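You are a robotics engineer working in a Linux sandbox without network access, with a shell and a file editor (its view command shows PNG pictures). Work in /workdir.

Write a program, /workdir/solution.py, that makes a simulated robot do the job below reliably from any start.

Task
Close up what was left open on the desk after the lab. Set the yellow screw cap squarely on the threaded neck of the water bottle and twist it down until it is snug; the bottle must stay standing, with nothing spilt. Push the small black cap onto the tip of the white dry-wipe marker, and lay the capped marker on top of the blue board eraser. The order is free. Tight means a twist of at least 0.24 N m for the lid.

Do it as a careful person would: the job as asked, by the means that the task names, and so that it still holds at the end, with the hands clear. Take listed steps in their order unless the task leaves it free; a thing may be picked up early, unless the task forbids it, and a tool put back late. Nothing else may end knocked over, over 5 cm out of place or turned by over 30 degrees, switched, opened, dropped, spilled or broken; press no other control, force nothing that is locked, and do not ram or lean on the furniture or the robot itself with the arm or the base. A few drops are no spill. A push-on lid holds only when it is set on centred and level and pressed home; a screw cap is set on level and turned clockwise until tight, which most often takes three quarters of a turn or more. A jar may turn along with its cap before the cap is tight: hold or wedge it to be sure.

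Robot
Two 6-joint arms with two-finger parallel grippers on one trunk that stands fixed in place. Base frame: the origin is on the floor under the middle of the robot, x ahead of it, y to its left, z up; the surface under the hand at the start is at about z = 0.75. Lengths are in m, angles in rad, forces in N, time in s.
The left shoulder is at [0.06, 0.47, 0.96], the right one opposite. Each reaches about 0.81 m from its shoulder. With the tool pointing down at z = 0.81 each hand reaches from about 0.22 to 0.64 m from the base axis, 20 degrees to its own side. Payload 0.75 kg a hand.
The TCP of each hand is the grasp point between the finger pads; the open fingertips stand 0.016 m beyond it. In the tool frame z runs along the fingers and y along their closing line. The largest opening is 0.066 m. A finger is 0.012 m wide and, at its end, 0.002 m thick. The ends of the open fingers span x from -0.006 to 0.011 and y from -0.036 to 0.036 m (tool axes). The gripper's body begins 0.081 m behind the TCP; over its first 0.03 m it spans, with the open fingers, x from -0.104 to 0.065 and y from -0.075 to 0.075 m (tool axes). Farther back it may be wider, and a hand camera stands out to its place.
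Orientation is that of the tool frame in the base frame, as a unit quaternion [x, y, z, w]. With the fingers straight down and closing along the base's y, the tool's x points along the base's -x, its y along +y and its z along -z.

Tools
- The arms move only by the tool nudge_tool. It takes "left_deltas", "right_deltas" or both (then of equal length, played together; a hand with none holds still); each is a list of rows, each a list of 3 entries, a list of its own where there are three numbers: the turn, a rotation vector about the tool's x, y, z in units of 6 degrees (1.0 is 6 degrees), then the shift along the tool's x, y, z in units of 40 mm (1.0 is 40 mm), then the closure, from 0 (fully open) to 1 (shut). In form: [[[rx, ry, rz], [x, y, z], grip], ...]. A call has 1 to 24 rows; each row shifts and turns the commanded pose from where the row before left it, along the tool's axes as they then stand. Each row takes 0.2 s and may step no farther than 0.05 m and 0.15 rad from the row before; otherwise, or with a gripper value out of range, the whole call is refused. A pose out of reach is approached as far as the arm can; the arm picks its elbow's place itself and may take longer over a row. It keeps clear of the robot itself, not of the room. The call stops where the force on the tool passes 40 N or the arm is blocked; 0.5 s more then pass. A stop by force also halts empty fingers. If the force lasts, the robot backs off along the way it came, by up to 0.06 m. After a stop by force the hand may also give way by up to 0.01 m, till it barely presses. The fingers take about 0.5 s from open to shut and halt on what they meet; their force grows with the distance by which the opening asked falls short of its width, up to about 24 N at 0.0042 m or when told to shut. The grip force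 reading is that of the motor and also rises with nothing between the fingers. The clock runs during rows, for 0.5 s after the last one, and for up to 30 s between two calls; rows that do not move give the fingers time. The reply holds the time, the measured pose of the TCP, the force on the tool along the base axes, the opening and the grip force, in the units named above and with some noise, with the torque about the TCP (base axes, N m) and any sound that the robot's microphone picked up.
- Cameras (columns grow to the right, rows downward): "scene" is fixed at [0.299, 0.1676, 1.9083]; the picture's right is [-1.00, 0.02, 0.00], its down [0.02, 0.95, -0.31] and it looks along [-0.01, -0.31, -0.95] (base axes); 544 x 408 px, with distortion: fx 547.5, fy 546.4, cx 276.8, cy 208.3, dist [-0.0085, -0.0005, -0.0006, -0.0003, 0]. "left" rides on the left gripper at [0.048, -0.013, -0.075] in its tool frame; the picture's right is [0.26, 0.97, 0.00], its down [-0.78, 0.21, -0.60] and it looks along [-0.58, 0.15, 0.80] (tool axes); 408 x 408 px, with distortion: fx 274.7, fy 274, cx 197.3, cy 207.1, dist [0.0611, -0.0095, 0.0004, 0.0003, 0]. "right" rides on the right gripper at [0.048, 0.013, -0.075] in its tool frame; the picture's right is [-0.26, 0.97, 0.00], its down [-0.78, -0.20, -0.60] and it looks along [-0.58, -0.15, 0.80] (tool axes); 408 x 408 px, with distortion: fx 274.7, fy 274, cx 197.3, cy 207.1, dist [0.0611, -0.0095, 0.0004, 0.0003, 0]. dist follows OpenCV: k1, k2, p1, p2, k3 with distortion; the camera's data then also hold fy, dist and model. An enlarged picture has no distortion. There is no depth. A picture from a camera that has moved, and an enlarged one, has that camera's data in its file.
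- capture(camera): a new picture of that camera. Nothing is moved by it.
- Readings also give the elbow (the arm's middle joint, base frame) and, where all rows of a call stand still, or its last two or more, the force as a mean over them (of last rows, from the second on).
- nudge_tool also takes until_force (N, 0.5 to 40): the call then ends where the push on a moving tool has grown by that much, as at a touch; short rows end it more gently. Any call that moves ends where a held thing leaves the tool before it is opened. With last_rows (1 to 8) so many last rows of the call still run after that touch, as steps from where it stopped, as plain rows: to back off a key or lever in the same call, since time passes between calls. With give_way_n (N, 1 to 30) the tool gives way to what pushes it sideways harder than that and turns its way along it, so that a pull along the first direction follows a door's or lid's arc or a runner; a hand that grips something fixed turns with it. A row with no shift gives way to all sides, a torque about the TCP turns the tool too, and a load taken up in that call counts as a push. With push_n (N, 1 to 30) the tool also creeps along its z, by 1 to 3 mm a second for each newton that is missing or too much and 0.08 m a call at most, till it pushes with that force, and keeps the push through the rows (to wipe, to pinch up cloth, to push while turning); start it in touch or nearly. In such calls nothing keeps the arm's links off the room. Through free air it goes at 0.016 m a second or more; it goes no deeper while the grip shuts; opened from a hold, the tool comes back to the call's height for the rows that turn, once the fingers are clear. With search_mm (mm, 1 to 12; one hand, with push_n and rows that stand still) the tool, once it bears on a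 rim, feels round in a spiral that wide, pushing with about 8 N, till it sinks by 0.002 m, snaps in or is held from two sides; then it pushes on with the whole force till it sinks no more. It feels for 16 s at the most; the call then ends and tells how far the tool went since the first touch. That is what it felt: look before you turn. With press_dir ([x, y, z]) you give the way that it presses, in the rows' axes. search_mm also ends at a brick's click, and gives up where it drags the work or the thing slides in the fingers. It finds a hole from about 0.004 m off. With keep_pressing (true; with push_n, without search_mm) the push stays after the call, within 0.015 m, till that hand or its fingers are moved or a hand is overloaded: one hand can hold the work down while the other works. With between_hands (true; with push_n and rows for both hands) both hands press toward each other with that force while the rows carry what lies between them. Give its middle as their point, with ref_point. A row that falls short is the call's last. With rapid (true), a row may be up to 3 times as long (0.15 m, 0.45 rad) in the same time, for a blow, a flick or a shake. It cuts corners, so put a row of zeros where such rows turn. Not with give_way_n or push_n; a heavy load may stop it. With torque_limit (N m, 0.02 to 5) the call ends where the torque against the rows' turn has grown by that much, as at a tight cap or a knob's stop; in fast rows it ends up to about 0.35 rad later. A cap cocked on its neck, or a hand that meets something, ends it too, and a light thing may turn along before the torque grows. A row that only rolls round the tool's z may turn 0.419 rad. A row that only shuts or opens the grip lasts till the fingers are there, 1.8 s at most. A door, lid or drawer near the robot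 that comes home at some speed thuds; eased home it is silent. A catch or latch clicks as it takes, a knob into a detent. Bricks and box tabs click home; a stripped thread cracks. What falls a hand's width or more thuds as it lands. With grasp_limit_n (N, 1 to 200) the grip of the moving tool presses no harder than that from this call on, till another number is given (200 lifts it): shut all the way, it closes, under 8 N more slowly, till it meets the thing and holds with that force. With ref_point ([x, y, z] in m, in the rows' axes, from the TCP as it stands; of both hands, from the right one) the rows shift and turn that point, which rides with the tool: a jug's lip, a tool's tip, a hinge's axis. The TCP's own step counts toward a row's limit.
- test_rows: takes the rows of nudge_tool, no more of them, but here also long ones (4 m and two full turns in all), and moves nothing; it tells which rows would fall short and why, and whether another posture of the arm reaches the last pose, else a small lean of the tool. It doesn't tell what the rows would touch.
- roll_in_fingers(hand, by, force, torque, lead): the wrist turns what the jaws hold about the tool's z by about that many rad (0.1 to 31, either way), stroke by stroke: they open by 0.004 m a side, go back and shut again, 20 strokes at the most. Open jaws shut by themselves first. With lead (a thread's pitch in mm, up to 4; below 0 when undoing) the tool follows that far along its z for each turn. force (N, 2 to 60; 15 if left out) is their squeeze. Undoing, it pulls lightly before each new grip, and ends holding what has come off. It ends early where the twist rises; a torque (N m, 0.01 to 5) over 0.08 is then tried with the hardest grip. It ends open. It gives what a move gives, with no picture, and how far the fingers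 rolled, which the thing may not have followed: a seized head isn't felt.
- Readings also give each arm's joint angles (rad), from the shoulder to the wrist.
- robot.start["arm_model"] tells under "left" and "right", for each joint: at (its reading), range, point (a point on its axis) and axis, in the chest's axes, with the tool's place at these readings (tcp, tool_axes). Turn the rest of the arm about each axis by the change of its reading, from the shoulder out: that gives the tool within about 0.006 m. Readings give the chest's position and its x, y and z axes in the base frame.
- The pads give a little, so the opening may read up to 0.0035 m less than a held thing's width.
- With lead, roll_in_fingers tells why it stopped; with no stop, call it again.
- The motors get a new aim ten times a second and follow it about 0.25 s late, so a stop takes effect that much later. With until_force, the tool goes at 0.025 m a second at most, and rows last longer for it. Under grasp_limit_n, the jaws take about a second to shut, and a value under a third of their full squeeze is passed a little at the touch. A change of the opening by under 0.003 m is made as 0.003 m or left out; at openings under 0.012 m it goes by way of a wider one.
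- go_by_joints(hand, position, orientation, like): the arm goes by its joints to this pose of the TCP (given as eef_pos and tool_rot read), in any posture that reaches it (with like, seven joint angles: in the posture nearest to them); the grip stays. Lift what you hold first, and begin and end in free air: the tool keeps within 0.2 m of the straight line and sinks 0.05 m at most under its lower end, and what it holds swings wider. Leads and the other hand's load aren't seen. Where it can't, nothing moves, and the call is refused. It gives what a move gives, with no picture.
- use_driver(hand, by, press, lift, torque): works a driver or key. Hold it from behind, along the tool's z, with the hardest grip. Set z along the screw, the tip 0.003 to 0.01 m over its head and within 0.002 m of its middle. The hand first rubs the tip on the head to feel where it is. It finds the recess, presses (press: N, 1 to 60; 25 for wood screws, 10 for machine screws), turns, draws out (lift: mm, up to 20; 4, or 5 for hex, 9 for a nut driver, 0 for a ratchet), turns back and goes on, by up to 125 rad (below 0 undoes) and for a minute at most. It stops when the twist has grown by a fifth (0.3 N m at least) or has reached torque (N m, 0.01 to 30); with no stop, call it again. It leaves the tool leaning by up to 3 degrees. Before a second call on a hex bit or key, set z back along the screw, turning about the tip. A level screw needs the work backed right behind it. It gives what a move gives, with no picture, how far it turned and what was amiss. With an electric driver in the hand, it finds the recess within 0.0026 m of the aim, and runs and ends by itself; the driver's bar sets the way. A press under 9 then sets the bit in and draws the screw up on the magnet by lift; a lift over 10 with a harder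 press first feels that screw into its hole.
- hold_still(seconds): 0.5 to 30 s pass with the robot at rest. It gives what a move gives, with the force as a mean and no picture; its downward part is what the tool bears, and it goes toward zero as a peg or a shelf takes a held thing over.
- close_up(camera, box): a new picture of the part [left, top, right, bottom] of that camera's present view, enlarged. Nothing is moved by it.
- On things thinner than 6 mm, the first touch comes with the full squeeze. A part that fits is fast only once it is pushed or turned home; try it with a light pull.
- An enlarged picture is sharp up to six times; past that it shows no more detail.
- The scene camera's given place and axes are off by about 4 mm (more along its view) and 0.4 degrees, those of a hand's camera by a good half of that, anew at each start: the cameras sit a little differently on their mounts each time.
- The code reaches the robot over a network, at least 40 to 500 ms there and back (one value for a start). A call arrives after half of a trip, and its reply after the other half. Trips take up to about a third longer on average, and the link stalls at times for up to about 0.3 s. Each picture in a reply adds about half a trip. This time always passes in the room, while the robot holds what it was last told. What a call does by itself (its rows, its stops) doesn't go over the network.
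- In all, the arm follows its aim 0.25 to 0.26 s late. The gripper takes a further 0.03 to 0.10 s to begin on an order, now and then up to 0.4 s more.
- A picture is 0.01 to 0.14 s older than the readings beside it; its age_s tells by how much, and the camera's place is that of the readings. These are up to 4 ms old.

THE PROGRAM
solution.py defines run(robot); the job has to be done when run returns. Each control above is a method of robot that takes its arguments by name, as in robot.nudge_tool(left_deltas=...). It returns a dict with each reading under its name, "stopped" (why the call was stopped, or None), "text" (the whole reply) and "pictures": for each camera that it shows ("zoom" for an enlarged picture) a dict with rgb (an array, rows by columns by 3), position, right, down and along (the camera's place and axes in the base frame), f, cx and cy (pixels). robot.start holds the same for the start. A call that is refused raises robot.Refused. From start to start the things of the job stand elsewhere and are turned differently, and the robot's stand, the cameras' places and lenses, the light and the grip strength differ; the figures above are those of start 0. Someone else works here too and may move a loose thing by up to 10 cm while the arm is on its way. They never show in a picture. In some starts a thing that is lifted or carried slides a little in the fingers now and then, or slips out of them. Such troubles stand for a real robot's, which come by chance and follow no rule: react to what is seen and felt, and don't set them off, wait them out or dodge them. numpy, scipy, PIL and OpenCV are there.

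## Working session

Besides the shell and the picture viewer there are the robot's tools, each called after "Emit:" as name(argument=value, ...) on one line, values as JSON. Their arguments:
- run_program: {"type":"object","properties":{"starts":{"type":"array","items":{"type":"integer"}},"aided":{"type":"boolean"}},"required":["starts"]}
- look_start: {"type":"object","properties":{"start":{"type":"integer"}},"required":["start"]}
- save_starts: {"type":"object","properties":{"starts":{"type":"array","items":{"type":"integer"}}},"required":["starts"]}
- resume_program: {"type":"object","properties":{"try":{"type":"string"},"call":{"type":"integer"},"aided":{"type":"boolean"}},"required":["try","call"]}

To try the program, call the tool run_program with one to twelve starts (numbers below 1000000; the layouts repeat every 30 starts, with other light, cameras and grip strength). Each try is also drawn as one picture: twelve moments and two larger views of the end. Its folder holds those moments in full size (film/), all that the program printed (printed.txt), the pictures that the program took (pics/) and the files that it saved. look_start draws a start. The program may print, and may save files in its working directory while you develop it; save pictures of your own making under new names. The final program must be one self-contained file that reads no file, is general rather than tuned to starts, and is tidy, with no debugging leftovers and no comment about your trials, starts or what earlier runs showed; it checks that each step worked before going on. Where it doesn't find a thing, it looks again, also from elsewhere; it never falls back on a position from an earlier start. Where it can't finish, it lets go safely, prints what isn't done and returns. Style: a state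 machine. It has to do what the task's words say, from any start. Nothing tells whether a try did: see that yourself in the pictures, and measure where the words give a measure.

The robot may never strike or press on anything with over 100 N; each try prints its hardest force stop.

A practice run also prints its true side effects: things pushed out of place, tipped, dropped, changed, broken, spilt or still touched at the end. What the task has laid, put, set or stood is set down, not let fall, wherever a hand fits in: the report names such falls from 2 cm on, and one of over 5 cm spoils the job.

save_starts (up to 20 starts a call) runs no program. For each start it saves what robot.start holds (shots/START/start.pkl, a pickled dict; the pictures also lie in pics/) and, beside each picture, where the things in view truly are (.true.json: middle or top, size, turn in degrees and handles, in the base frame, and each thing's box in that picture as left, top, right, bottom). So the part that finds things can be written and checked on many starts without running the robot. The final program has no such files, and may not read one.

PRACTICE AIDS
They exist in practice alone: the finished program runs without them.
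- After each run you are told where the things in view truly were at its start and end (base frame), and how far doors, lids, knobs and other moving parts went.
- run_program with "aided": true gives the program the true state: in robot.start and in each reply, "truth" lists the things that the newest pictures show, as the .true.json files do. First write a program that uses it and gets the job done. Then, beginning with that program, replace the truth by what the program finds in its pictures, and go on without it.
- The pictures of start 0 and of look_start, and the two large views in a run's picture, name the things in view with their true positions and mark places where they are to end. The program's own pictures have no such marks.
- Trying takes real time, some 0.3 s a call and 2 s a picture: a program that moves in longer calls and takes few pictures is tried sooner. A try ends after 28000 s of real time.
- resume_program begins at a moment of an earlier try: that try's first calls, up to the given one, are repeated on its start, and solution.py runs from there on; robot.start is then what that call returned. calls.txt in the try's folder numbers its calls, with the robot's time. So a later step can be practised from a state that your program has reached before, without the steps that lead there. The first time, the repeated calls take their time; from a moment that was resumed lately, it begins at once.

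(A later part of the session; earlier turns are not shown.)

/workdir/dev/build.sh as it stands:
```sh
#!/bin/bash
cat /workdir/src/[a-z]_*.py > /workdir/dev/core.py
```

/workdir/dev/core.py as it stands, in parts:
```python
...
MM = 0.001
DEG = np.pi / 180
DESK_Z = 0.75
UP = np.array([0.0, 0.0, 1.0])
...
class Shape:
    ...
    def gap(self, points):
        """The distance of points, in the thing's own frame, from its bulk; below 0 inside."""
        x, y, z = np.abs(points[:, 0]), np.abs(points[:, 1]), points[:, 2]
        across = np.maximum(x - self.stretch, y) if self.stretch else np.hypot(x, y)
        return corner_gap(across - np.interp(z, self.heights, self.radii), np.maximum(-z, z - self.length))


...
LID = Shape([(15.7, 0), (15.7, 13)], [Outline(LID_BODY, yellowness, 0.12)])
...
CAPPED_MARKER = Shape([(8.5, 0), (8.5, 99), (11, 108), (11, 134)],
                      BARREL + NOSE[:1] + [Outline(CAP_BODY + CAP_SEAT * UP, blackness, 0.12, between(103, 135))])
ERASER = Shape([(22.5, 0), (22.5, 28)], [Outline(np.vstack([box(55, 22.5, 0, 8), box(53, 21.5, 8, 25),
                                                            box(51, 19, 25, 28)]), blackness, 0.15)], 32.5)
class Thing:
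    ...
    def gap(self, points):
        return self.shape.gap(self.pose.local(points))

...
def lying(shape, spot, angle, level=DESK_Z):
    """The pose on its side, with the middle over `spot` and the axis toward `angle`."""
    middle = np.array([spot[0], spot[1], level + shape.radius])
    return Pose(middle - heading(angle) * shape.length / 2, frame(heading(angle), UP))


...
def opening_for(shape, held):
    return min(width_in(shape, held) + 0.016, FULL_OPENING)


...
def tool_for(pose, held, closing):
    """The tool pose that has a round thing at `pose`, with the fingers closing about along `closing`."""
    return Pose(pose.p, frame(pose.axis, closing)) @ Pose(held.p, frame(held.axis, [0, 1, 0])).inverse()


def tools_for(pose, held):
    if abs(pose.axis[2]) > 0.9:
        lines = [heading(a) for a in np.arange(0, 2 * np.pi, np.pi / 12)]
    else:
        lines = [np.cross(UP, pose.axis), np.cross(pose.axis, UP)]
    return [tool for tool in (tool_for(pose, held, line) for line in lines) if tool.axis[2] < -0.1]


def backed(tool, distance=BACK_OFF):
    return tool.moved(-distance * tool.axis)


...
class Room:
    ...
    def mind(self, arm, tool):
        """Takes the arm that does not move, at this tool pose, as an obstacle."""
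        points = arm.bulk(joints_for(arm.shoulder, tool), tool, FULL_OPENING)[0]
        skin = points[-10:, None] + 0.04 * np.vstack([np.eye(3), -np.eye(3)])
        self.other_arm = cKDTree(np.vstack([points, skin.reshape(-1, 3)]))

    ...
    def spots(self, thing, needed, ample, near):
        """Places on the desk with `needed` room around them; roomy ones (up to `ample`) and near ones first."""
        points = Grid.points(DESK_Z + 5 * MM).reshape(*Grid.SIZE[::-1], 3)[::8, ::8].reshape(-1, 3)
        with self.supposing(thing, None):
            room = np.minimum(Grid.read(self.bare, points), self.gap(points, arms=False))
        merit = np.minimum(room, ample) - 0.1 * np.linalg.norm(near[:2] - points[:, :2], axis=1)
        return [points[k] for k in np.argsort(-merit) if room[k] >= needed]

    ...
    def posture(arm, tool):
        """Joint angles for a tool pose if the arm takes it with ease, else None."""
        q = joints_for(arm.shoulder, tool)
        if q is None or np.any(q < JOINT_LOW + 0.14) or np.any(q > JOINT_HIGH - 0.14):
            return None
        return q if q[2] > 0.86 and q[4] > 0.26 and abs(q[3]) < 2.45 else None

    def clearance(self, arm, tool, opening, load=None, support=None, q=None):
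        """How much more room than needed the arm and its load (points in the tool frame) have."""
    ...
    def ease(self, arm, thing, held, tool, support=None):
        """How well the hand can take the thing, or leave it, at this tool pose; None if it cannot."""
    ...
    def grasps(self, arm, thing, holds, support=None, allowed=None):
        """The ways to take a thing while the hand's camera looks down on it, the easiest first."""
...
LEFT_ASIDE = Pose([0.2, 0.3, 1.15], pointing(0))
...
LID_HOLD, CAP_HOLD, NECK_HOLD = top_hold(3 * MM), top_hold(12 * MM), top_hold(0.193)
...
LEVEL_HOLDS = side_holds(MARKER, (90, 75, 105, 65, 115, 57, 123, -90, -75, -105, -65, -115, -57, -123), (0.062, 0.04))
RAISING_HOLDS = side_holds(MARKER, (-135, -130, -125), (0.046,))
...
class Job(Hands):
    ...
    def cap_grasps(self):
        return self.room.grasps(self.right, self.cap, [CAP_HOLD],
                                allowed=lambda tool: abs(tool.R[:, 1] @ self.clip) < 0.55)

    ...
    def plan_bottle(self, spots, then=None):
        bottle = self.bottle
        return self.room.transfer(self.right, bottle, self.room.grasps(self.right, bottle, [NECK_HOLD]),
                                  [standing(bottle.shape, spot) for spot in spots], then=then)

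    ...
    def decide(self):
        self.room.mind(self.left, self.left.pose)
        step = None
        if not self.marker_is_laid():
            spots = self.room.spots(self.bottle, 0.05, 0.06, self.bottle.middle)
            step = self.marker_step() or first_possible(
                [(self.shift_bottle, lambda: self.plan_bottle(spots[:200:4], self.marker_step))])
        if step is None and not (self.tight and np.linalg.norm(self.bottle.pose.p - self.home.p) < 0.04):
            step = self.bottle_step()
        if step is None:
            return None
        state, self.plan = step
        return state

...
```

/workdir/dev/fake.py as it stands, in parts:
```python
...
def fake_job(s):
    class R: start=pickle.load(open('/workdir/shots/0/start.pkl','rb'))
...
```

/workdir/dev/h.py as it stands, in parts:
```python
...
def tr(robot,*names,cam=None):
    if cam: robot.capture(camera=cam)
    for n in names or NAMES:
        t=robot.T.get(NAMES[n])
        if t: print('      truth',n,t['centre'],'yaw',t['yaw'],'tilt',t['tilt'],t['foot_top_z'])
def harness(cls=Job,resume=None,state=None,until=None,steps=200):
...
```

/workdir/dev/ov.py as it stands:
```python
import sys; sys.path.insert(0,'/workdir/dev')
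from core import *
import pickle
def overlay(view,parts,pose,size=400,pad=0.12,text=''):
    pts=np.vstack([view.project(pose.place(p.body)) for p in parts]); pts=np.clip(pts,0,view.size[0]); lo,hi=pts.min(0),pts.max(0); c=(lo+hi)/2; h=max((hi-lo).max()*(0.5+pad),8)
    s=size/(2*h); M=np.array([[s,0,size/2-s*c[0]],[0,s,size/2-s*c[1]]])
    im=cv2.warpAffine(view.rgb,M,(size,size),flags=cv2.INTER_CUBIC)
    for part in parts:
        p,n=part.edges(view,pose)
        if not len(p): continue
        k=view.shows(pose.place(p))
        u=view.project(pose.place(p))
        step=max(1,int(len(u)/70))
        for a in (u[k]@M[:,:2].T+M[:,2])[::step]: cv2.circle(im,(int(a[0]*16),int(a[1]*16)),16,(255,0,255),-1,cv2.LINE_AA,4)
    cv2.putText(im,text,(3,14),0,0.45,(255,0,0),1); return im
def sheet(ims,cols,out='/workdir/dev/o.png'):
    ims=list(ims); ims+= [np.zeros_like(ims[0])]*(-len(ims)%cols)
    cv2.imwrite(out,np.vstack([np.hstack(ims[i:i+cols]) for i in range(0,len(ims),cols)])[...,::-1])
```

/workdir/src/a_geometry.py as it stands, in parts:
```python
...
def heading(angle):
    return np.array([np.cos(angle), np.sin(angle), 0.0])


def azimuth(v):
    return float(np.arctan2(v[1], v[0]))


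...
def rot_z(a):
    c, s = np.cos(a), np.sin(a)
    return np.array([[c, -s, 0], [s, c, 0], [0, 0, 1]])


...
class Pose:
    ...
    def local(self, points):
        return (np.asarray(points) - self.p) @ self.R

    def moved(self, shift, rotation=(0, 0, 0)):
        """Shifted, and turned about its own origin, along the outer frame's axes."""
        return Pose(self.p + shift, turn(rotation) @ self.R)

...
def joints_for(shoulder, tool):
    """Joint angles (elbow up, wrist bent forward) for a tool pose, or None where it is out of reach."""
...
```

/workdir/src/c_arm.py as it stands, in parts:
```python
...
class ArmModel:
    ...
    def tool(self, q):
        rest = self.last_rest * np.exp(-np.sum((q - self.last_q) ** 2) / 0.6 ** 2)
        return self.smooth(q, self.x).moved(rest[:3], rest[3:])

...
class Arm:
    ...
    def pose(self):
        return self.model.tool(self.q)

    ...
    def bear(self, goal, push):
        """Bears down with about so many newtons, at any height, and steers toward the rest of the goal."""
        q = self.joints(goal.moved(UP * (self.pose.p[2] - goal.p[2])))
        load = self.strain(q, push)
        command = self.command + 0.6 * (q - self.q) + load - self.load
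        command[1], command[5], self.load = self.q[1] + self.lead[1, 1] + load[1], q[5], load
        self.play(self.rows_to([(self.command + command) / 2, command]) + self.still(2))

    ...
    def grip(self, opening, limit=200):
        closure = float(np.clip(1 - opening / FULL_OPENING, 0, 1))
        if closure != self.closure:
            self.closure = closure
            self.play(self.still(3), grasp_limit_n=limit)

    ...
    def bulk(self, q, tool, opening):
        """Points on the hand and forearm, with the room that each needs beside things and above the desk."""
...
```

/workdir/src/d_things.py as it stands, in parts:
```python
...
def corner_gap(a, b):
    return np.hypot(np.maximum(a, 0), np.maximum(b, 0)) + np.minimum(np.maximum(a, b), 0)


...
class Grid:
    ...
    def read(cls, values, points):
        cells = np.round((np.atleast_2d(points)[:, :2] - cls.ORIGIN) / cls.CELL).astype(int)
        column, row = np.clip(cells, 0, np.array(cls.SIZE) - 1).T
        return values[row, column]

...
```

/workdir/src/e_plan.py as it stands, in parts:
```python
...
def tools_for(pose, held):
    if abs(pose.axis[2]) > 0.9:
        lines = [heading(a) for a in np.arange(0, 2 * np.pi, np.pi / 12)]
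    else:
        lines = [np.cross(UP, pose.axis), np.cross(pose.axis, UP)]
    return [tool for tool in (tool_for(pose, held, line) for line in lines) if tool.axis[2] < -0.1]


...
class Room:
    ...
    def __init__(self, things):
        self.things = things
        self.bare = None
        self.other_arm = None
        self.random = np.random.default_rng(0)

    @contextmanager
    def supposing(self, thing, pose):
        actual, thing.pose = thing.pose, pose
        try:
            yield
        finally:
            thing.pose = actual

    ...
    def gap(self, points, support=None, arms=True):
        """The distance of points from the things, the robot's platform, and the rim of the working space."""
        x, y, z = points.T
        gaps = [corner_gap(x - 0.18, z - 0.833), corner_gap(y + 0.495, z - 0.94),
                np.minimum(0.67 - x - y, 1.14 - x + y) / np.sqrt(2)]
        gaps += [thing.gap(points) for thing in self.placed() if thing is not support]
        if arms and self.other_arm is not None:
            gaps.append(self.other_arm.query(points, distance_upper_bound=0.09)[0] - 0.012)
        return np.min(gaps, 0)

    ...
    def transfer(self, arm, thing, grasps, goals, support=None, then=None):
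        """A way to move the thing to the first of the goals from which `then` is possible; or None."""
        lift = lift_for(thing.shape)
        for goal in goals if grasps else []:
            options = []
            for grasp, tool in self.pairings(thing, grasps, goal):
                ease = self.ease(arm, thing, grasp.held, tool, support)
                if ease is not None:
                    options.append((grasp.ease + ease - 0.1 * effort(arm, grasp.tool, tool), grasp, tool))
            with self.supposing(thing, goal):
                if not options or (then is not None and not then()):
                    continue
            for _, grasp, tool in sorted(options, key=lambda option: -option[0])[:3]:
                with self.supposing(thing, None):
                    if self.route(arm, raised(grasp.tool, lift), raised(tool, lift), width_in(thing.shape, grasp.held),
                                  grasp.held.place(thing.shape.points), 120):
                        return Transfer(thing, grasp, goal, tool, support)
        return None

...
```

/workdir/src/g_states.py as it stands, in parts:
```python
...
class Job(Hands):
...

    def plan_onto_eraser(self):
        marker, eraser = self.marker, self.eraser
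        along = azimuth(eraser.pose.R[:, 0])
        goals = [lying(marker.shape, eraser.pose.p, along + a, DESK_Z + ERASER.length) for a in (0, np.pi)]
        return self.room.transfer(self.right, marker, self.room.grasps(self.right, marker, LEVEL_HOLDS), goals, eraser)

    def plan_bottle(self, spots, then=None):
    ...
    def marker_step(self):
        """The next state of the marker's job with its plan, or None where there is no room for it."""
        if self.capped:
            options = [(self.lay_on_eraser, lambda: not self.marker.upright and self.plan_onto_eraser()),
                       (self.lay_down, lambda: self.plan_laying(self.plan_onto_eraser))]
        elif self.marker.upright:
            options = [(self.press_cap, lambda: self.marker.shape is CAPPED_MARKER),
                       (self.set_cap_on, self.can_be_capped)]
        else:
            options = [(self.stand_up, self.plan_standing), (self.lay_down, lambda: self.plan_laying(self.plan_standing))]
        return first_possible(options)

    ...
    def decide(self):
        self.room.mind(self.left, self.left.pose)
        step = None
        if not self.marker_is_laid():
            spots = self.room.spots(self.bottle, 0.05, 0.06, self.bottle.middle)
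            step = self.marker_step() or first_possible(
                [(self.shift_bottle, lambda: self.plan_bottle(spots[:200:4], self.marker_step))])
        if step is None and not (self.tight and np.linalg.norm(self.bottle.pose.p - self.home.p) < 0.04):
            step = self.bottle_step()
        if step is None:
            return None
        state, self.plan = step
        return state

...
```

```bash
cd /workdir; cat dev/h.py dev/t_plan.py dev/fake.py dev/replay.py; cat solution.py
```

```text
import sys; sys.path.insert(0,'/workdir/dev')
import contextlib, traceback, time, pickle, os, glob
import core
from core import *
import ov
np.set_printoptions(precision=2,suppress=True,linewidth=220)
SHAPES={n:v for n,v in vars(core).items() if isinstance(v,Shape)}
class Rec:
    def __init__(s,robot,start=None,base=0):
        s.r=robot; s.start=start or robot.start; s.log=[('start',{},s.start)]; s.Refused=robot.Refused; s.base=base; s.T={}; s.time=0
    def __getattr__(s,n):
        f=getattr(s.r,n)
        def g(**k):
            r=f(**k); s.log.append((n,k,r)); s.time=r.get('time',s.time)
            if 'truth' in r and r.get('pictures'): s.T={t['name']:t for t in r['truth']}
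            x=extra(r) if n not in('close_up','capture') else []
            if x or r.get('stopped'): print('      !',s.n,r.get('stopped'),x)
            return r
        return g
    @property
    def n(s): return s.base+len(s.log)-1
    def save(s): pickle.dump(s.log,open('log.pkl','wb'))
def extra(r):
    return [l for l in r['text'].split('\n') if not l.startswith(('left_','right_','chest','time','left joints','right joints','stops so far'))]
class P(pickle.Pickler):
    def persistent_id(s,o):
        if isinstance(o,Rec): return 'robot'
        if isinstance(o,DeskMap): return 'desk'
        if isinstance(o,Shape): return next(n for n,v in SHAPES.items() if v is o)
def load(path,robot):
    desk=pickle.load(open(os.path.dirname(path)+'/desk.pkl','rb'))
    class U(pickle.Unpickler):
        def persistent_load(s,i): return robot if i=='robot' else desk if i=='desk' else SHAPES[i]
    return U(open(path,'rb')).load()
def snapshot(job,state):
    r=job.robot
    if not os.path.exists('desk.pkl') and job.desk.wood.any(): pickle.dump(job.desk,open('desk.pkl','wb'))
    P(open(f'snap_{r.n}.pkl','wb')).dump((vars(job),state.__name__,r.start))
FITS=[]
def watch(robot):
    f0=core.fit_outline
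    def fit(views,parts,pose_of,spread,search):
        f=f0(views,parts,pose_of,spread,search)
        if len(views)==1:
            FITS.append(ov.overlay(views[0],parts,f.pose,240,text=f'{robot.n} {f.in_sight:.2f} {f.agreed:.2f}'))
            g=pose_of(np.zeros(len(spread))).gap_to(f.pose)
            print('      fit',robot.n,sys._getframe(1).f_code.co_name,g[:3]*1e3,g[3:]/DEG,'%.2f %.2f'%(f.in_sight,f.agreed))
        return f
    core.fit_outline=fit
    def wrapm(cls,name,after):
        f=getattr(cls,name)
        def g(s,*a,**k):
            n=robot.n; r=f(s,*a,**k); after(s,r,n,*a,**k); return r
        setattr(cls,name,g)
    def aft_settle(s,r,n,goal,*a,**k): show(s,goal,f'      settle {r} in {robot.n-n}')
    wrapm(Arm,'settle',aft_settle)
    def aft_take(s,r,n,q,camera,cov):
        if not r: print('      rejected sighting')
    wrapm(Arm,'take_in',aft_take)
    l0=Arm.look
    def look(s,around=None,width=None):
        b=s.pose; v=l0(s,around,width)
        if around is None: g=b.gap_to(s.pose); print('      look',robot.n,s.side,v.located,g[:3]*1e3,g[3:]/DEG)
        return v
    Arm.look=look
    wrapm(Arm,'grip',lambda s,r,n,o,*a,**k: o==0 and print('      grip',robot.n,s.opening,s.reply[s.side+'_finger_force']))
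def desc(arm,t):
    q=joints_for(arm.shoulder,t); return 'p%s lean%.0f az%.0f q%s'%(t.p.round(3).tolist(),angle_between(t.axis,-UP)/DEG,azimuth(t.axis)/DEG,q[2:].round(1))
def show(A,goal=None,tag=''):
    r=A.reply; s=A.side
    e='' if goal is None else f"err {goal.gap_to(A.pose)[:3]*1e3} {goal.gap_to(A.pose)[3:]/DEG}"
    print(tag,A.robot.n,e,'F',r[s+'_force'],'T',r[s+'_wrist_torque'],'w',r[s+'_width'])
NAMES={'marker':'dry-wipe marker','marker cap':'marker cap','screw cap':'lid','bottle':'water bottle','eraser':'board eraser'}
def tr(robot,*names,cam=None):
    if cam: robot.capture(camera=cam)
    for n in names or NAMES:
        t=robot.T.get(NAMES[n])
        if t: print('      truth',n,t['centre'],'yaw',t['yaw'],'tilt',t['tilt'],t['foot_top_z'])
def harness(cls=Job,resume=None,state=None,until=None,steps=200):
    def run(robot):
        robot=Rec(robot); t0=time.time()
        with open('out.txt','w',buffering=1) as f, contextlib.redirect_stdout(f):
            try:
                watch(robot)
                if resume:
                    d,name,robot.start=load('/workdir/runs/%s/snap_%d.pkl'%resume,robot); robot.base=resume[1]
                    job=cls.__new__(cls); vars(job).update(d); st=getattr(job,state or name)
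                else: job=cls(robot); st=job.start
                for i in range(steps):
                    if st is None: break
                    if st.__name__!='decide': print('==',st.__name__,'call',robot.n,'t',robot.time,'real %.0f'%(time.time()-t0)); snapshot(job,st)
                    if st.__name__==until: break
                    st=job.step(st)
                print('== end call',robot.n,'t',robot.time,'real %.0f'%(time.time()-t0))
            except Exception: traceback.print_exc(file=f)
            finally:
                robot.save()
                for k in range(0,len(FITS),35): ov.sheet(FITS[k:k+35],7,f'fits{k//35}.png')
    return run
def short(P): return '%s tilt %.1f az %.0f'%(P.p*1e3,angle_between(P.axis,UP)/DEG,azimuth(P.axis)/DEG)
class Verbose(Job):
    def carry_out(self):
        print('  ',self.plan.thing.name,'pick',desc(self.right,self.plan.grasp.tool),'| put',desc(self.right,self.plan.tool))
        super().carry_out()
    def let_go(self):
        t=self.carried; super().let_go(); tr(self.robot,t.name,cam='right' if self.robot.T else None); t.pose and print('      believed',t.middle*1e3)
    def sight_in_hand(self):
        b=self.held; r=super().sight_in_hand(); m=UP*self.carried.shape.length/2
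        print('      in hand',r,'moved',(self.held.place(m)-b.place(m))*1e3,turn_of(self.held.R@b.R.T)/DEG,'middle',short(self.right.pose@self.held@Pose(m))); tr(self.robot,self.carried.name)
        return r
    def look_around(self):
        super().look_around()
        for t in self.room.things: print('      found',t.name,None if t.pose is None else short(t.pose@Pose(UP*t.shape.length/2)))
from fake import *
import sys,os
def sim(s):
    J=fake_job(s); J.clip=heading(-45*DEG); J.left.q=joints_for(J.left.shoulder,LEFT_ASIDE); out=[]; T=time.time()
    for i in range(14):
        t=time.time(); st=J.decide(); dt=time.time()-t
        if st is None: break
        n=st.__name__; p=J.plan; d=''
        if isinstance(p,Transfer):
            if p.thing is J.bottle: J.home=J.home or J.bottle.pose; d=str(p.goal.p[:2].round(2).tolist())
            p.thing.pose=p.goal
            if V: d+=desc(J,p.grasp.tool)+' -> '+desc(J,p.tool)+'\n'
        elif n=='set_cap_on': J.cap.pose=None; J.marker.shape=CAPPED_MARKER; J.capped=True
        elif n=='steady_bottle':
            J.home=J.home or J.bottle.pose; J.lid.pose=None; J.tight=True; J.bottle.shape=CLOSED_BOTTLE; d=desc(J,p.tool,J.left)[23:]
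        out.append(n[:9]+d+('(%.0fs)'%dt if dt>2 else ''))
    ok=J.marker_is_laid() and J.tight and np.linalg.norm(J.bottle.pose.p-J.home.p)<0.04
    print(s,'OK' if ok else 'FAIL',' '.join(out),'%.0fs'%(time.time()-T),flush=True)
V=bool(os.environ.get("V"))
for s in [int(a) for a in sys.argv[1:]] or range(30): sim(s)
from core import *
import pickle,time
np.set_printoptions(precision=2,suppress=True,linewidth=200)
from lay import layouts
def fake_job(s):
    class R: start=pickle.load(open('/workdir/shots/0/start.pkl','rb'))
    J=Job(R); T=layouts()[s]; sh=np.array([.035,-.035]) if s==5 else np.zeros(2)
    J.bottle.pose=standing(BOTTLE,T['water bottle']['centre']); J.eraser.pose=standing(ERASER,T['board eraser']['centre'],T['board eraser']['yaw']*DEG)
    J.lid.pose=standing(LID,sh+[.24,-.311]); J.cap.pose=standing(CAP,sh+[.383,-.128]); J.marker.pose=lying(MARKER,sh+[.541,-.073],45*DEG)
    P=Grid.points(0.75); x,y=P[:,0]-sh[0],P[:,1]-sh[1]
    bare=(x-y>0.365)&(x+y<0.67)&(P[:,0]>0.18)&(y>-0.5)&~((x-y>0.745)&(x+y<0.05)&(x+y>-0.165))&(np.hypot(x-.55,y+.48)>.07)
    J.room.bare=cv2.distanceTransform(bare.reshape(Grid.SIZE[::-1]).astype(np.uint8),cv2.DIST_L2,5)*Grid.CELL
    import core; core.clip_direction=lambda v,c:heading(-45*DEG)
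    return J
def desc(J,t,arm=None):
    q=joints_for((arm or J.right).shoulder,t); return 'p%s lean%.0f az%.0f q%s'%(t.p.round(3).tolist(),angle_between(t.axis,-UP)/DEG,azimuth(t.axis)/DEG,q[2:].round(1))
"""offline replay of a logged run; collects the fits"""
from h import *
class Player:
    class Refused(Exception): pass
    def __init__(s,log,i=1): s.log=log; s.i=i; s.start=log[0][2]
    def __getattr__(s,n):
        def g(**k):
            if s.i>=len(s.log): raise EOFError
            m,kk,r=s.log[s.i]
            while m=='capture' and n!='capture': s.i+=1; m,kk,r=s.log[s.i]
            assert m==n,(s.i,m,n); s.i+=1; return r
        return g
import sys; sys.path.insert(0,'/workdir/dev')
from h import *
class Dev(Verbose):
    def press_cap(self):
        R=self.right
        tool_at=self.hover(self.marker,0.123)
        H=lambda:((R.pose@self.held).p-self.marker.pose.p)*1e3
        def rep(tag,t=True):
            print(tag,self.robot.n,H(),R.force,R.opening)
            if t: tr(self.robot,'marker','marker cap',cam='right')
        R.dip(H()[2]*MM-0.117); rep('dip',0)
        for k in range(6):
            R.move(tool_at(0.1145)); R.settle(tool_at(0.1135),0.45*MM,loose=UP); rep('settle',0)
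            R.dip(H()[2]*MM-0.1055); rep('dip')
            if H()[2]<108.5: break
        else: return
        R.settle(tool_at(0.105),1*MM,loose=UP); rep('settle',0)
        R.dip(H()[2]*MM-0.098); rep('dip')
        for p in (2,4): R.bear(tool_at(0.1),p); rep('bear %d'%p)
        R.bear(tool_at(0.1),0); rep('bear 0')
        R.grip(0.035); rep('open')
        self.carried=None
        R.move(raised(R.pose,0.030),0.008); R.grip(0.008)
        top=Pose(self.marker.pose.p+UP*0.134-R.pose.R@[PAD_MIDDLE,0,FINGERTIP],tool_at(0.1).R)
        self.held=top.inverse()@self.marker.pose.moved(UP*0.1)
        R.move(raised(top,0.005)); R.settle(raised(top,0.004),0.7*MM,loose=UP); rep('over')
        R.dip(0.005); rep('touch')
        for p in (3,6,9,12,15,18,21,24,12,0):
            R.bear(top,p); rep('bear %d'%p)
        R.move(raised(top,0.02),0.008); rep('up')
        R.look(top.p-UP*0.04,0.08)
run=harness(Dev,resume=('015_start0',89))
```

```bash
cd /workdir/dev; bash build.sh; cat lay.py; cat > t_21.py <<'E'
from fake import *
import sys
for s in (21,27):
    J=fake_job(s); J.clip=heading(-45*DEG); J.left.q=joints_for(J.left.shoulder,LEFT_ASIDE); J.room.mind(J.left,J.left.pose)
    print(s,J.bottle.pose.p,J.eraser.pose.p,azimuth(J.eraser.pose.R[:,0])/DEG)
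    t=time.time(); print('cap grasps',len(J.cap_grasps()),'raising',len(J.room.grasps(J.right,J.marker,RAISING_HOLDS)),'level',len(J.room.grasps(J.right,J.marker,LEVEL_HOLDS)),time.time()-t)
    J.marker.shape=CAPPED_MARKER; J.cap.pose=None
    along=azimuth(J.eraser.pose.R[:,0]); J.marker.pose=None
    for a in (0,np.pi):
        goal=lying(CAPPED_MARKER,J.eraser.pose.p,along+a,DESK_Z+ERASER.length)
        print(a,[[(None if (e:=J.room.ease(J.right,J.marker,h,t,J.eraser)) is None else round(e,1)) for t in tools_for(goal,h)] for h in LEVEL_HOLDS])
E
timeout 100 python t_21.py
```

```text
import json,numpy as np,pickle,glob
def layouts():
    L={}
    for s in range(40):
        T={}
        for f in glob.glob(f'/workdir/shots/{s}/pics/*.true.json'):
            for t in json.load(open(f))['things']: T[t['name']]=t
        for k,v in T.items(): L.setdefault(s%30,{}).setdefault(k,v)
    return L
if __name__=='__main__':
    L=layouts()
    for s,T in L.items():
        g=lambda n,d=None:np.array(T[n]['centre'][:2]) if n in T else d
        sh=np.array([.035,-.035]) if s==5 else 0
        b,e,l,c=g('water bottle'),g('board eraser'),g('lid',np.array([.24,-.311])),np.array([.383,-.128])+sh
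        if b is None or e is None: print(s,list(T)); continue
        a=np.radians(T['board eraser']['yaw']); R=np.array([[np.cos(a),np.sin(a)],[-np.sin(a),np.cos(a)]])
        f=lambda p:np.abs(R@(p-e)*1e3).round().astype(int)
        print(s,'B',b,'E',e,T['board eraser']['yaw'],'b-cap %d b-lid %d'%(np.linalg.norm(b-c)*1e3,np.linalg.norm(b-l)*1e3),'inE: b',f(b),'lid',f(l),'cap',f(c))
21 [ 0.43 -0.29  0.75] [ 0.22 -0.2   0.75] 89.0
cap grasps 10 raising 0 level 6 0.039020538330078125
0 [[None], [None], [None], [None], [None], [None], [None], [None], [None], [None], [None], [None], [None], [None], [None], [None], [None], [None], [None], [None], [None], [None], [None], [None], [None], [None], [None], [None]]
3.141592653589793 [[None], [None], [None], [None], [None], [None], [None], [None], [None], [None], [None], [None], [None], [None], [None], [None], [None], [None], [None], [None], [None], [None], [None], [None], [None], [None], [None], [None]]
27 [ 0.37 -0.21  0.75] [ 0.29 -0.14  0.75] 59.99999999999999
cap grasps 0 raising 0 level 1 0.015883445739746094
0 [[None], [None], [None], [None], [None], [None], [None], [None], [None], [None], [None], [None], [None], [None], [None], [None], [None], [None], [np.float64(2.1)], [None], [None], [None], [np.float64(2.6)], [np.float64(1.9)], [None], [None], [np.float64(2.8)], [np.float64(2.2)]]
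3.141592653589793 [[None], [np.float64(2.4)], [np.float64(2.4)], [np.float64(2.8)], [None], [None], [np.float64(2.8)], [np.float64(2.8)], [None], [None], [np.float64(2.8)], [None], [None], [None], [None], [None], [None], [None], [None], [None], [None], [None], [None], [None], [None], [None], [None], [None]]
```

View /workdir/shots/21/pics/000_scene.png

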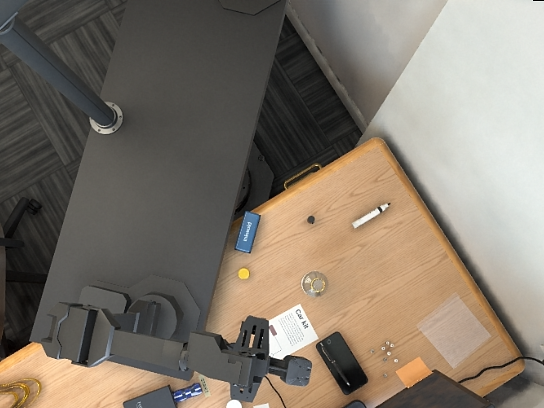

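```bash
cd /workdir; python - <<'E'
import re
def sub(f,a,b,n=1):
    s=open(f).read(); assert s.count(a)>=1,(f,a); open(f,'w').write(s.replace(a,b) if n==0 else s.replace(a,b,n))
e='src/e_plan.py'; g='src/g_states.py'; d='src/d_things.py'
sub(e,"lines = [np.cross(UP, pose.axis), np.cross(pose.axis, UP)]","lines = [pose.R[:, 0], -pose.R[:, 0]]")
sub(e,"corner_gap(x - 0.18, z - 0.833)","corner_gap(x - 0.184, z - 0.835)")
sub(e,"        self.other_arm = None\n        self.random","        self.other_arm = None\n        self.patience = 0\n        self.random")
sub(e,"""        for goal in goals if grasps else []:
            options = []
""","""        for goal in goals if grasps else []:
            self.patience -= 1
            if self.patience < 0:
                break
            options = []
""")
sub(g,"""    def plan_onto_eraser(self):
        marker, eraser = self.marker, self.eraser
        along = azimuth(eraser.pose.R[:, 0])
        goals = [lying(marker.shape, eraser.pose.p, along + a, DESK_Z + ERASER.length) for a in (0, np.pi)]
        return self.room.transfer(self.right, marker, self.room.grasps(self.right, marker, LEVEL_HOLDS), goals, eraser)
""","""    def places_on_eraser(self):
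        \"\"\"Poses along the eraser's top: in its middle, or aside and rolled so that the hand leans that way.\"\"\"
        eraser = self.eraser.pose
        poses = [lying(CAPPED_MARKER, eraser.p, azimuth(way * eraser.R[:, 0]), DESK_Z + ERASER.length) for way in (1, -1)]
        return [pose @ Pose([side * aside * MM, 0, 0], rot_z(-side * roll * DEG))
                for aside, roll in ((0, 0), (4, 0), (7, 0), (7, 8), (7, 15), (7, 22))
                for pose in poses for side in ((1, -1) if aside else (1,))]

    def eraser_is_free(self):
        return any(self.room.ease(self.right, self.marker, held, tool, self.eraser) is not None
                   for goal in self.places_on_eraser() for held in LEVEL_HOLDS for tool in tools_for(goal, held))

    def plan_onto_eraser(self):
        grasps = [] if self.marker.upright else self.room.grasps(self.right, self.marker, LEVEL_HOLDS)
        return self.room.transfer(self.right, self.marker, grasps, self.places_on_eraser(), self.eraser)
""")
sub(g,"""        if self.capped:
            options = [(self.lay_on_eraser, lambda: not self.marker.upright and self.plan_onto_eraser()),
""","""        with self.room.supposing(self.marker, None):
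            if not (self.eraser_is_free() if self.capped else self.cap.pose is None or self.cap_grasps()):
                return None
        if self.capped:
            options = [(self.lay_on_eraser, self.plan_onto_eraser),
""")
sub(g,"""        self.room.mind(self.left, self.left.pose)
        step = None
""","""        self.room.mind(self.left, self.left.pose)
        self.room.patience = 2000
        step = None
""")
E
cd dev; bash build.sh; timeout 400 python t_plan.py
```

```text
0 OK lay_down stand_up set_cap_o lay_down lay_on_er shift_bot[0.38, -0.14] steady_bolean82 az-90 q[ 1.2 -2.1  0.8 -0.8] shift_bot[0.32, -0.36] 1s
1 OK lay_down stand_up set_cap_o lay_down lay_on_er steady_bo lean82 az-90 q[ 1.2 -2.2  0.6 -0.8] 1s
2 OK lay_down stand_up set_cap_o lay_down lay_on_er shift_bot[0.38, -0.14] steady_bolean82 az-90 q[ 1.2 -2.1  0.8 -0.8] shift_bot[0.32, -0.36] 1s
3 OK lay_down stand_up set_cap_o lay_down lay_on_er shift_bot[0.38, -0.14] steady_bolean82 az-90 q[ 1.2 -2.1  0.8 -0.8] shift_bot[0.29, -0.38] 1s
4 OK lay_down stand_up set_cap_o lay_down lay_on_er shift_bot[0.38, -0.13] steady_bolean82 az-90 q[ 1.3 -2.1  0.8 -0.8] shift_bot[0.26, -0.4] 1s
5 OK lay_down stand_up set_cap_o lay_down lay_on_er shift_bot[0.38, -0.14] steady_bolean82 az-90 q[ 1.2 -2.1  0.8 -0.8] shift_bot[0.4, -0.34] 1s
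6 OK lay_down stand_up set_cap_o lay_down lay_on_er shift_bot[0.38, -0.14] steady_bolean82 az-90 q[ 1.2 -2.1  0.8 -0.8] shift_bot[0.37, -0.3] 1s
7 OK lay_down stand_up set_cap_o lay_down lay_on_er shift_bot[0.38, -0.13] steady_bolean82 az-90 q[ 1.3 -2.1  0.8 -0.8] shift_bot[0.26, -0.22] 1s
8 OK lay_down stand_up set_cap_o lay_down lay_on_er shift_bot[0.36, -0.11] steady_bolean82 az-90 q[ 1.5 -2.1  0.8 -0.7] shift_bot[0.3, -0.37] 1s
9 OK lay_down stand_up set_cap_o lay_down lay_on_er shift_bot[0.38, -0.14] steady_bolean82 az-90 q[ 1.2 -2.1  0.8 -0.8] shift_bot[0.4, -0.24] 1s
10 OK shift_bot[0.44, -0.3] lay_down stand_up set_cap_o lay_down lay_on_er shift_bot[0.38, -0.14] steady_bolean82 az-90 q[ 1.2 -2.1  0.8 -0.8] shift_bot[0.46, -0.27] 2s
11 OK lay_down stand_up set_cap_o lay_down lay_on_er shift_bot[0.36, -0.13] steady_bo lean82 az-90 q[ 1.4 -2.1  0.8 -0.7] shift_bot[0.46, -0.31] 1s
12 OK lay_down stand_up set_cap_o lay_down lay_on_er shift_bot[0.38, -0.1] steady_bolean82 az-90 q[ 1.5 -2.1  0.9 -0.7] shift_bot[0.32, -0.29] 1s
13 OK lay_down stand_up set_cap_o lay_down lay_on_er shift_bot[0.38, -0.14] steady_bolean82 az-90 q[ 1.2 -2.1  0.8 -0.8] shift_bot[0.28, -0.24] 1s
14 OK lay_down stand_up set_cap_o lay_down lay_on_er shift_bot[0.38, -0.14] steady_bolean82 az-90 q[ 1.2 -2.1  0.8 -0.8] shift_bot[0.46, -0.33] 1s
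15 OK lay_down stand_up set_cap_o lay_down lay_on_er shift_bot[0.38, -0.14] steady_bolean82 az-90 q[ 1.2 -2.1  0.8 -0.8] shift_bot[0.31, -0.34] 1s
16 OK shift_bot[0.48, -0.29] lay_down stand_up set_cap_o lay_down lay_on_er shift_bot[0.43, -0.13] steady_bo lean82 az-30 q[1.2 2.  0.8 0.9] shift_bot[0.45, -0.28] 2s
17 OK lay_down stand_up set_cap_o lay_down lay_on_er shift_bot[0.38, -0.14] steady_bolean82 az-90 q[ 1.2 -2.1  0.8 -0.8] shift_bot[0.3, -0.38] 1s
18 OK lay_down stand_up set_cap_o lay_down lay_on_er shift_bot[0.36, -0.13] steady_bo lean82 az-90 q[ 1.4 -2.1  0.8 -0.7] shift_bot[0.45, -0.3] 1s
19 OK lay_down stand_up set_cap_o lay_down lay_on_er shift_bot[0.38, -0.11] steady_boean82 az-90 q[ 1.4 -2.1  0.8 -0.8] shift_bot[0.25, -0.22] 1s
20 OK lay_down stand_up set_cap_o lay_down lay_on_er shift_bot[0.36, -0.11] steady_bolean82 az-90 q[ 1.5 -2.1  0.8 -0.7] shift_bot[0.46, -0.27] 1s
21 FAIL lay_down stand_up set_cap_o lay_down lay_on_er 3s
22 OK lay_down stand_up set_cap_o lay_down lay_on_er shift_bot[0.36, -0.11] steady_bolean82 az-90 q[ 1.5 -2.1  0.8 -0.7] shift_bot[0.3, -0.35] 1s
23 OK lay_down stand_up set_cap_o lay_down lay_on_er shift_bot[0.35, -0.11] steady_bolean82 az-90 q[ 1.5 -2.2  0.8 -0.7] shift_bot[0.32, -0.33] 1s
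24 OK lay_down stand_up set_cap_o lay_down lay_on_er shift_bot[0.38, -0.14] steady_bolean82 az-90 q[ 1.2 -2.1  0.8 -0.8] shift_bot[0.45, -0.29] 1s
25 OK lay_down stand_up set_cap_o lay_down lay_on_er shift_bot[0.38, -0.14] steady_bolean82 az-90 q[ 1.2 -2.1  0.8 -0.8] shift_bot[0.3, -0.36] 1s
26 OK shift_bot[0.43, -0.26] lay_down stand_up set_cap_o lay_down lay_on_er shift_bot[0.38, -0.14] steady_bolean82 az-90 q[ 1.2 -2.1  0.8 -0.8] shift_bot[0.45, -0.25] 3s
27 OK shift_bot[0.35, -0.22] lay_down stand_up set_cap_o lay_down lay_on_er shift_bot[0.38, -0.14] steady_bolean82 az-90 q[ 1.2 -2.1  0.8 -0.8] shift_bot[0.37, -0.22] 1s
28 OK lay_down stand_up set_cap_o lay_down lay_on_er shift_bot[0.4, -0.14] steady_bo lean82 az-90 q[ 1.2 -2.   0.8 -0.9] shift_bot[0.25, -0.42] 1s
29 OK lay_down stand_up set_cap_o lay_down lay_on_er shift_bot[0.38, -0.13] steady_bolean82 az-90 q[ 1.3 -2.1  0.8 -0.8] shift_bot[0.36, -0.32] 1s
```

```bash
cd /workdir/dev; V=1 timeout 100 python t_plan.py 21; cat > t_21.py <<'E'
from fake import *
import sys
for s in (21,):
    J=fake_job(s); J.clip=heading(-45*DEG); J.left.q=joints_for(J.left.shoulder,LEFT_ASIDE); J.room.mind(J.left,J.left.pose)
    for mk in (None,J.places_on_eraser()[6]):
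        J.marker.shape=CAPPED_MARKER; J.marker.pose=mk; J.cap.pose=None
        print([(round(azimuth(t.R[:,1])/DEG),round(J.room.clearance(J.right,t,opening_for(LID,LID_HOLD))*1e3,1)) for t in tools_for(J.lid.pose,LID_HOLD)])
E
python t_21.py
```

```text
21 FAIL lay_downp[0.526, -0.088, 0.77] lean15 az45 q[ 1.   0.   0.9 -0.1] -> p[0.507, -0.191, 0.77] lean15 az135 q[ 1.1  0.3  1.2 -2. ]
 stand_upp[0.496, -0.18, 0.765] lean40 az-45 q[ 1.3 -0.8  1.1 -1.1] -> p[0.489, -0.17, 0.806] lean50 az-60 q[ 1.  -0.8  1.5  2.1]
 set_cap_o lay_downp[0.484, -0.168, 0.812] lean55 az-45 q[ 1.3 -1.   1.3 -1. ] -> p[0.48, -0.148, 0.77] lean35 az-45 q[ 1.2 -0.7  1.2  2. ]
 lay_on_erp[0.482, -0.15, 0.768] lean0 az135 q[1.2 0.  1.1 1.4] -> p[0.23, -0.209, 0.796] lean0 az89 q[2.2 0.  0.6 2.6]
 3s
[(0, np.float64(-2.0)), (15, np.float64(-6.3)), (30, np.float64(-8.5)), (45, np.float64(-8.0)), (60, np.float64(-8.0)), (75, np.float64(-8.0)), (90, np.float64(-8.0)), (105, np.float64(-8.0)), (120, np.float64(-8.0)), (135, np.float64(-8.0)), (150, np.float64(-8.5)), (165, np.float64(-6.3)), (180, np.float64(-2.0)), (-165, np.float64(-6.8)), (-150, np.float64(-9.5)), (-135, np.float64(-8.2)), (-120, np.float64(-2.9)), (-105, np.float64(4.8)), (-90, np.float64(4.8)), (-75, np.float64(4.8)), (-60, -1000.0), (-45, -1000.0), (-30, np.float64(-9.5)), (-15, np.float64(-6.8))]
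[(0, np.float64(-2.0)), (15, np.float64(-6.3)), (30, np.float64(-8.5)), (45, np.float64(-8.0)), (60, np.float64(-8.0)), (75, np.float64(-8.0)), (90, np.float64(-8.0)), (105, np.float64(-8.0)), (120, np.float64(-8.0)), (135, np.float64(-8.0)), (150, np.float64(-8.5)), (165, np.float64(-6.3)), (180, np.float64(-2.0)), (-165, np.float64(-6.8)), (-150, np.float64(-9.5)), (-135, np.float64(-8.2)), (-120, np.float64(-2.9)), (-105, np.float64(4.2)), (-90, np.float64(-2.2)), (-75, np.float64(0.9)), (-60, -1000.0), (-45, -1000.0), (-30, np.float64(-9.5)), (-15, np.float64(-6.8))]
```

```bash
cd /workdir/dev; cat > t_21.py <<'E'
from fake import *
import sys
for s in (21,):
    J=fake_job(s); J.clip=heading(-45*DEG); J.left.q=joints_for(J.left.shoulder,LEFT_ASIDE); J.room.mind(J.left,J.left.pose)
    J.marker.shape=CAPPED_MARKER; J.cap.pose=None
    for k in (None,6,7,8,9,10,11,12,13):
        J.marker.pose=None if k is None else J.places_on_eraser()[k]
        print(k,None if k is None else J.marker.pose.p,[(round(azimuth(g.tool.R[:,1])/DEG),round(g.ease,2)) for g in J.room.grasps(J.right,J.lid,[LID_HOLD])])
    J.marker.pose=None
    t=tool_for(J.lid.pose,LID_HOLD,heading(-90*DEG)); q=joints_for(J.right.shoulder,t); print(q)
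    P,b,a=J.right.bulk(q,t,0.047); g=J.room.gap(P)-b; i=g.argmin(); print(g[i],P[i],t.local(P[i])*1e3)
    for d in (0,0.02,0.04,0.045): print(J.room.posture(J.right,backed(t,d)))
E
python t_21.py
```

```text
None None [(-90, np.float64(2.15)), (-105, np.float64(1.72)), (-75, np.float64(1.71))]
6 [ 0.21 -0.27  0.79] [(-105, np.float64(1.67)), (-75, np.float64(1.48))]
7 [ 0.23 -0.27  0.79] []
8 [ 0.23 -0.13  0.79] []
9 [ 0.22 -0.13  0.79] [(-105, np.float64(1.54)), (-75, np.float64(1.47))]
10 [ 0.21 -0.27  0.79] [(-105, np.float64(1.67)), (-75, np.float64(1.48))]
11 [ 0.23 -0.27  0.79] []
12 [ 0.23 -0.13  0.79] []
13 [ 0.22 -0.13  0.79] [(-105, np.float64(1.54)), (-75, np.float64(1.47))]
[ 0.73  0.19  2.53 -0.    0.42 -2.41]
0.004843671006120635 [ 0.24 -0.29  0.75] [  2.07 -23.5   16.  ]
[ 0.73  0.19  2.53 -0.    0.42 -2.41]
[ 0.73  0.11  2.53 -0.    0.5  -2.41]
[ 0.73  0.04  2.51 -0.    0.59 -2.41]
[ 0.73  0.02  2.51 -0.    0.61 -2.41]
```

```bash
cd /workdir; cat > dev/sub.py <<'E'
def sub(f,a,b,n=1):
    f='/workdir/src/'+{'a':'a_geometry','b':'b_vision','c':'c_arm','d':'d_things','e':'e_plan','f':'f_job','g':'g_states'}[f]+'.py' if len(f)==1 else f
    s=open(f).read(); assert s.count(a)>=1,(f,a)
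    assert n==0 or s.count(a)==1,('many',f,a)
    open(f,'w').write(s.replace(a,b))
E
cd dev; python - <<'E'
from sub import sub
sub('g',"""        return [pose @ Pose([side * aside * MM, 0, 0], rot_z(-side * roll * DEG))
                for aside, roll in ((0, 0), (4, 0), (7, 0), (7, 8), (7, 15), (7, 22))
                for pose in poses for side in ((1, -1) if aside else (1,))]

    def eraser_is_free(self):
        return any(self.room.ease(self.right, self.marker, held, tool, self.eraser) is not None
                   for goal in self.places_on_eraser() for held in LEVEL_HOLDS for tool in tools_for(goal, held))
""","""        return [pose @ Pose([side * aside * MM, 0, 0], rot_z(-side * roll * DEG))
                for aside, roll in ((0, 0), (4, 0), (7, 0), (7, 8), (7, 15), (7, 22))
                for pose in poses for side in ((1, -1) if aside else (1,))]

    def lid_is_free(self):
        return self.lid.pose is None or bool(self.room.grasps(self.right, self.lid, [LID_HOLD]))

    def eraser_is_free(self):
        for goal in self.places_on_eraser():
            if any(self.room.ease(self.right, self.marker, held, tool, self.eraser) is not None
                   for held in LEVEL_HOLDS for tool in tools_for(goal, held)):
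                with self.room.supposing(self.marker, goal):
                    if self.lid_is_free():
                        return True
        return False
""")
sub('g',"grasps, self.places_on_eraser(), self.eraser)","grasps, self.places_on_eraser(), self.eraser, self.lid_is_free)")
sub('g',"""                [(self.shift_bottle, lambda: self.plan_bottle(spots[:200:4], self.marker_step))])
""","""                [(self.shift_bottle, lambda: not self.capped and self.plan_bottle(spots[:200:4], self.marker_step))])
""")
E
bash build.sh; timeout 100 python t_plan.py 21 27 10 16
cat > ../solution.py <<'E'
import sys; sys.path.insert(0,'/workdir/dev')
from h import *
class Dev(Verbose):
    def marker_is_laid(self): return True
    def screw_lid(self):
        arm=self.right; closing=arm.pose.R[:,1]; angle=0; fine=False; push=4
        def rep(tag,t):
            print(tag,self.robot.n,'H',((arm.pose@self.held).p-self.bottle.pose.p)*1e3,'q5 %.1f cmd %.1f twist %.3f'%(arm.q[5]/DEG,arm.command[5]/DEG,arm.twist),arm.force,arm.opening,'L',arm.reply['left_wrist_torque'],arm.reply['left_width'])
            if t: tr(self.robot,'screw cap','bottle',cam='right')
        rep('on',1)
        for i in range(70):
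            fine=fine or (angle>150*DEG and arm.twist>0.14)
            angle+=(2 if fine else 10)*DEG
            if arm.q[5]>2.9: break
            arm.bear(tool_for(self.bottle.pose.moved(UP*0.208),self.held,rot_z(-angle)@closing),push if angle<90*DEG else 0)
            rep('%d'%(angle/DEG),fine or i%6==0)
            if arm.twist>0.8 or 'crack' in arm.reply['text']: break
        arm.grip(0.047); rep('open',1)
run=harness(Dev)
E
```

```text
21 OK lay_down stand_up set_cap_o shift_bot[0.38, -0.14] steady_bolean82 az-90 q[ 1.2 -2.1  0.8 -0.8] lay_down lay_on_er shift_bot[0.43, -0.29] 2s
27 OK shift_bot[0.35, -0.22] lay_down stand_up set_cap_o lay_down lay_on_er shift_bot[0.38, -0.14] steady_bolean82 az-90 q[ 1.2 -2.1  0.8 -0.8] shift_bot[0.37, -0.22] 1s
10 OK shift_bot[0.44, -0.3] lay_down stand_up set_cap_o lay_down lay_on_er shift_bot[0.38, -0.14] steady_bolean82 az-90 q[ 1.2 -2.1  0.8 -0.8] shift_bot[0.46, -0.27] 2s
16 OK shift_bot[0.48, -0.29] lay_down stand_up set_cap_o lay_down lay_on_er shift_bot[0.43, -0.13] steady_bo lean82 az-30 q[1.2 2.  0.8 0.9] shift_bot[0.45, -0.28] 2s
```

Emit:
run_program(starts=[3], aided=true)

```text
start 3: the program ran to its end; ended at 58 s after 46 calls; force stops 0; side effects: spare water was pushed out of place; picture: runs/017_start3/film.png
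truly, at the start (base frame, m): dry-wipe marker middle [0.541, -0.073, 0.758], turned -45.0 degrees; board eraser middle [0.385, -0.257, 0.764], turned 37.0 degrees; water bottle middle [0.289, -0.38, 0.856], turned -81.0 degrees; microphone mute key middle [0.264, -0.54, 0.925], slid to -0.0 (shut 0.0, open 0.002); microphone head middle [0.264, -0.54, 0.87], turned to -0.0 degrees (shut 0.0, open 35.0); lid middle [0.24, -0.311, 0.756], turned -45.0 degrees; kit leaflet middle [0.386, -0.443, 0.751], its own corners [[0.296, -0.453, 0.75], [0.366, -0.531, 0.751], [0.476, -0.432, 0.75], [0.406, -0.354, 0.75]], 100% lying open; desk microphone middle [0.264, -0.54, 0.8], turned -45.0 degrees; monitor screen middle [0.565, -0.657, 1.033], turned to -0.0 degrees (shut 0.0, open 15.0); phone home key middle [0.503, -0.433, 0.761], slid to -0.0 (shut 0.0, open 0.002); microphone cord middle [0.398, -0.617, 0.781]; marker cap middle [0.383, -0.128, 0.767], turned -45.0 degrees; pen middle [0.534, -0.489, 0.765], turned -42.0 degrees; white bottle cap middle [0.301, -0.654, 0.76], turned -45.0 degrees; mobile phone middle [0.55, -0.479, 0.755], turned -45.0 degrees
truly, at the end (base frame, m): dry-wipe marker middle [0.541, -0.073, 0.758], turned -45.0 degrees; board eraser middle [0.385, -0.257, 0.764], turned 37.0 degrees; water bottle middle [0.321, -0.188, 0.856], turned -86.0 degrees; marker cap middle [0.383, -0.128, 0.767], turned -45.0 degrees; lid middle [0.24, -0.311, 0.756], turned -45.0 degrees; kit leaflet middle [0.386, -0.443, 0.751], its own corners [[0.296, -0.453, 0.75], [0.366, -0.531, 0.751], [0.476, -0.432, 0.75], [0.406, -0.354, 0.75]], 100% lying open; microphone mute key middle [0.264, -0.54, 0.925], slid to -0.0 (shut 0.0, open 0.002); microphone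 head middle [0.264, -0.54, 0.87], turned to -0.0 degrees (shut 0.0, open 35.0); top left desk drawer middle [0.503, -0.165, 0.614], slid to 0.0 (shut 0.0, open 0.4); pen middle [0.534, -0.489, 0.765], turned -42.0 degrees; desk microphone middle [0.264, -0.54, 0.8], turned -45.0 degrees; mobile phone middle [0.55, -0.479, 0.755], turned -45.0 degrees
truly, parts that move: microphone mute key slides from 0 (shut) to 2 (open) mm: -0 at the start, -0 to -0 on the way, -0 at the end; microphone head turns from 0 (shut) to 35 (open) degrees: -0 at the start, -0 to -0 on the way, -0 at the end; monitor screen turns from 0 (shut) to 15 (open) degrees: -0 at the start, -0 to -0 on the way, -0 at the end; phone home key slides from 0 (shut) to 2 (open) mm: -0 at the start, -0 to -0 on the way, -0 at the end; top left desk drawer slides from 0 (shut) to 400 (open) mm: 0 at the start, 0 to 0 on the way, 0 at the end
```

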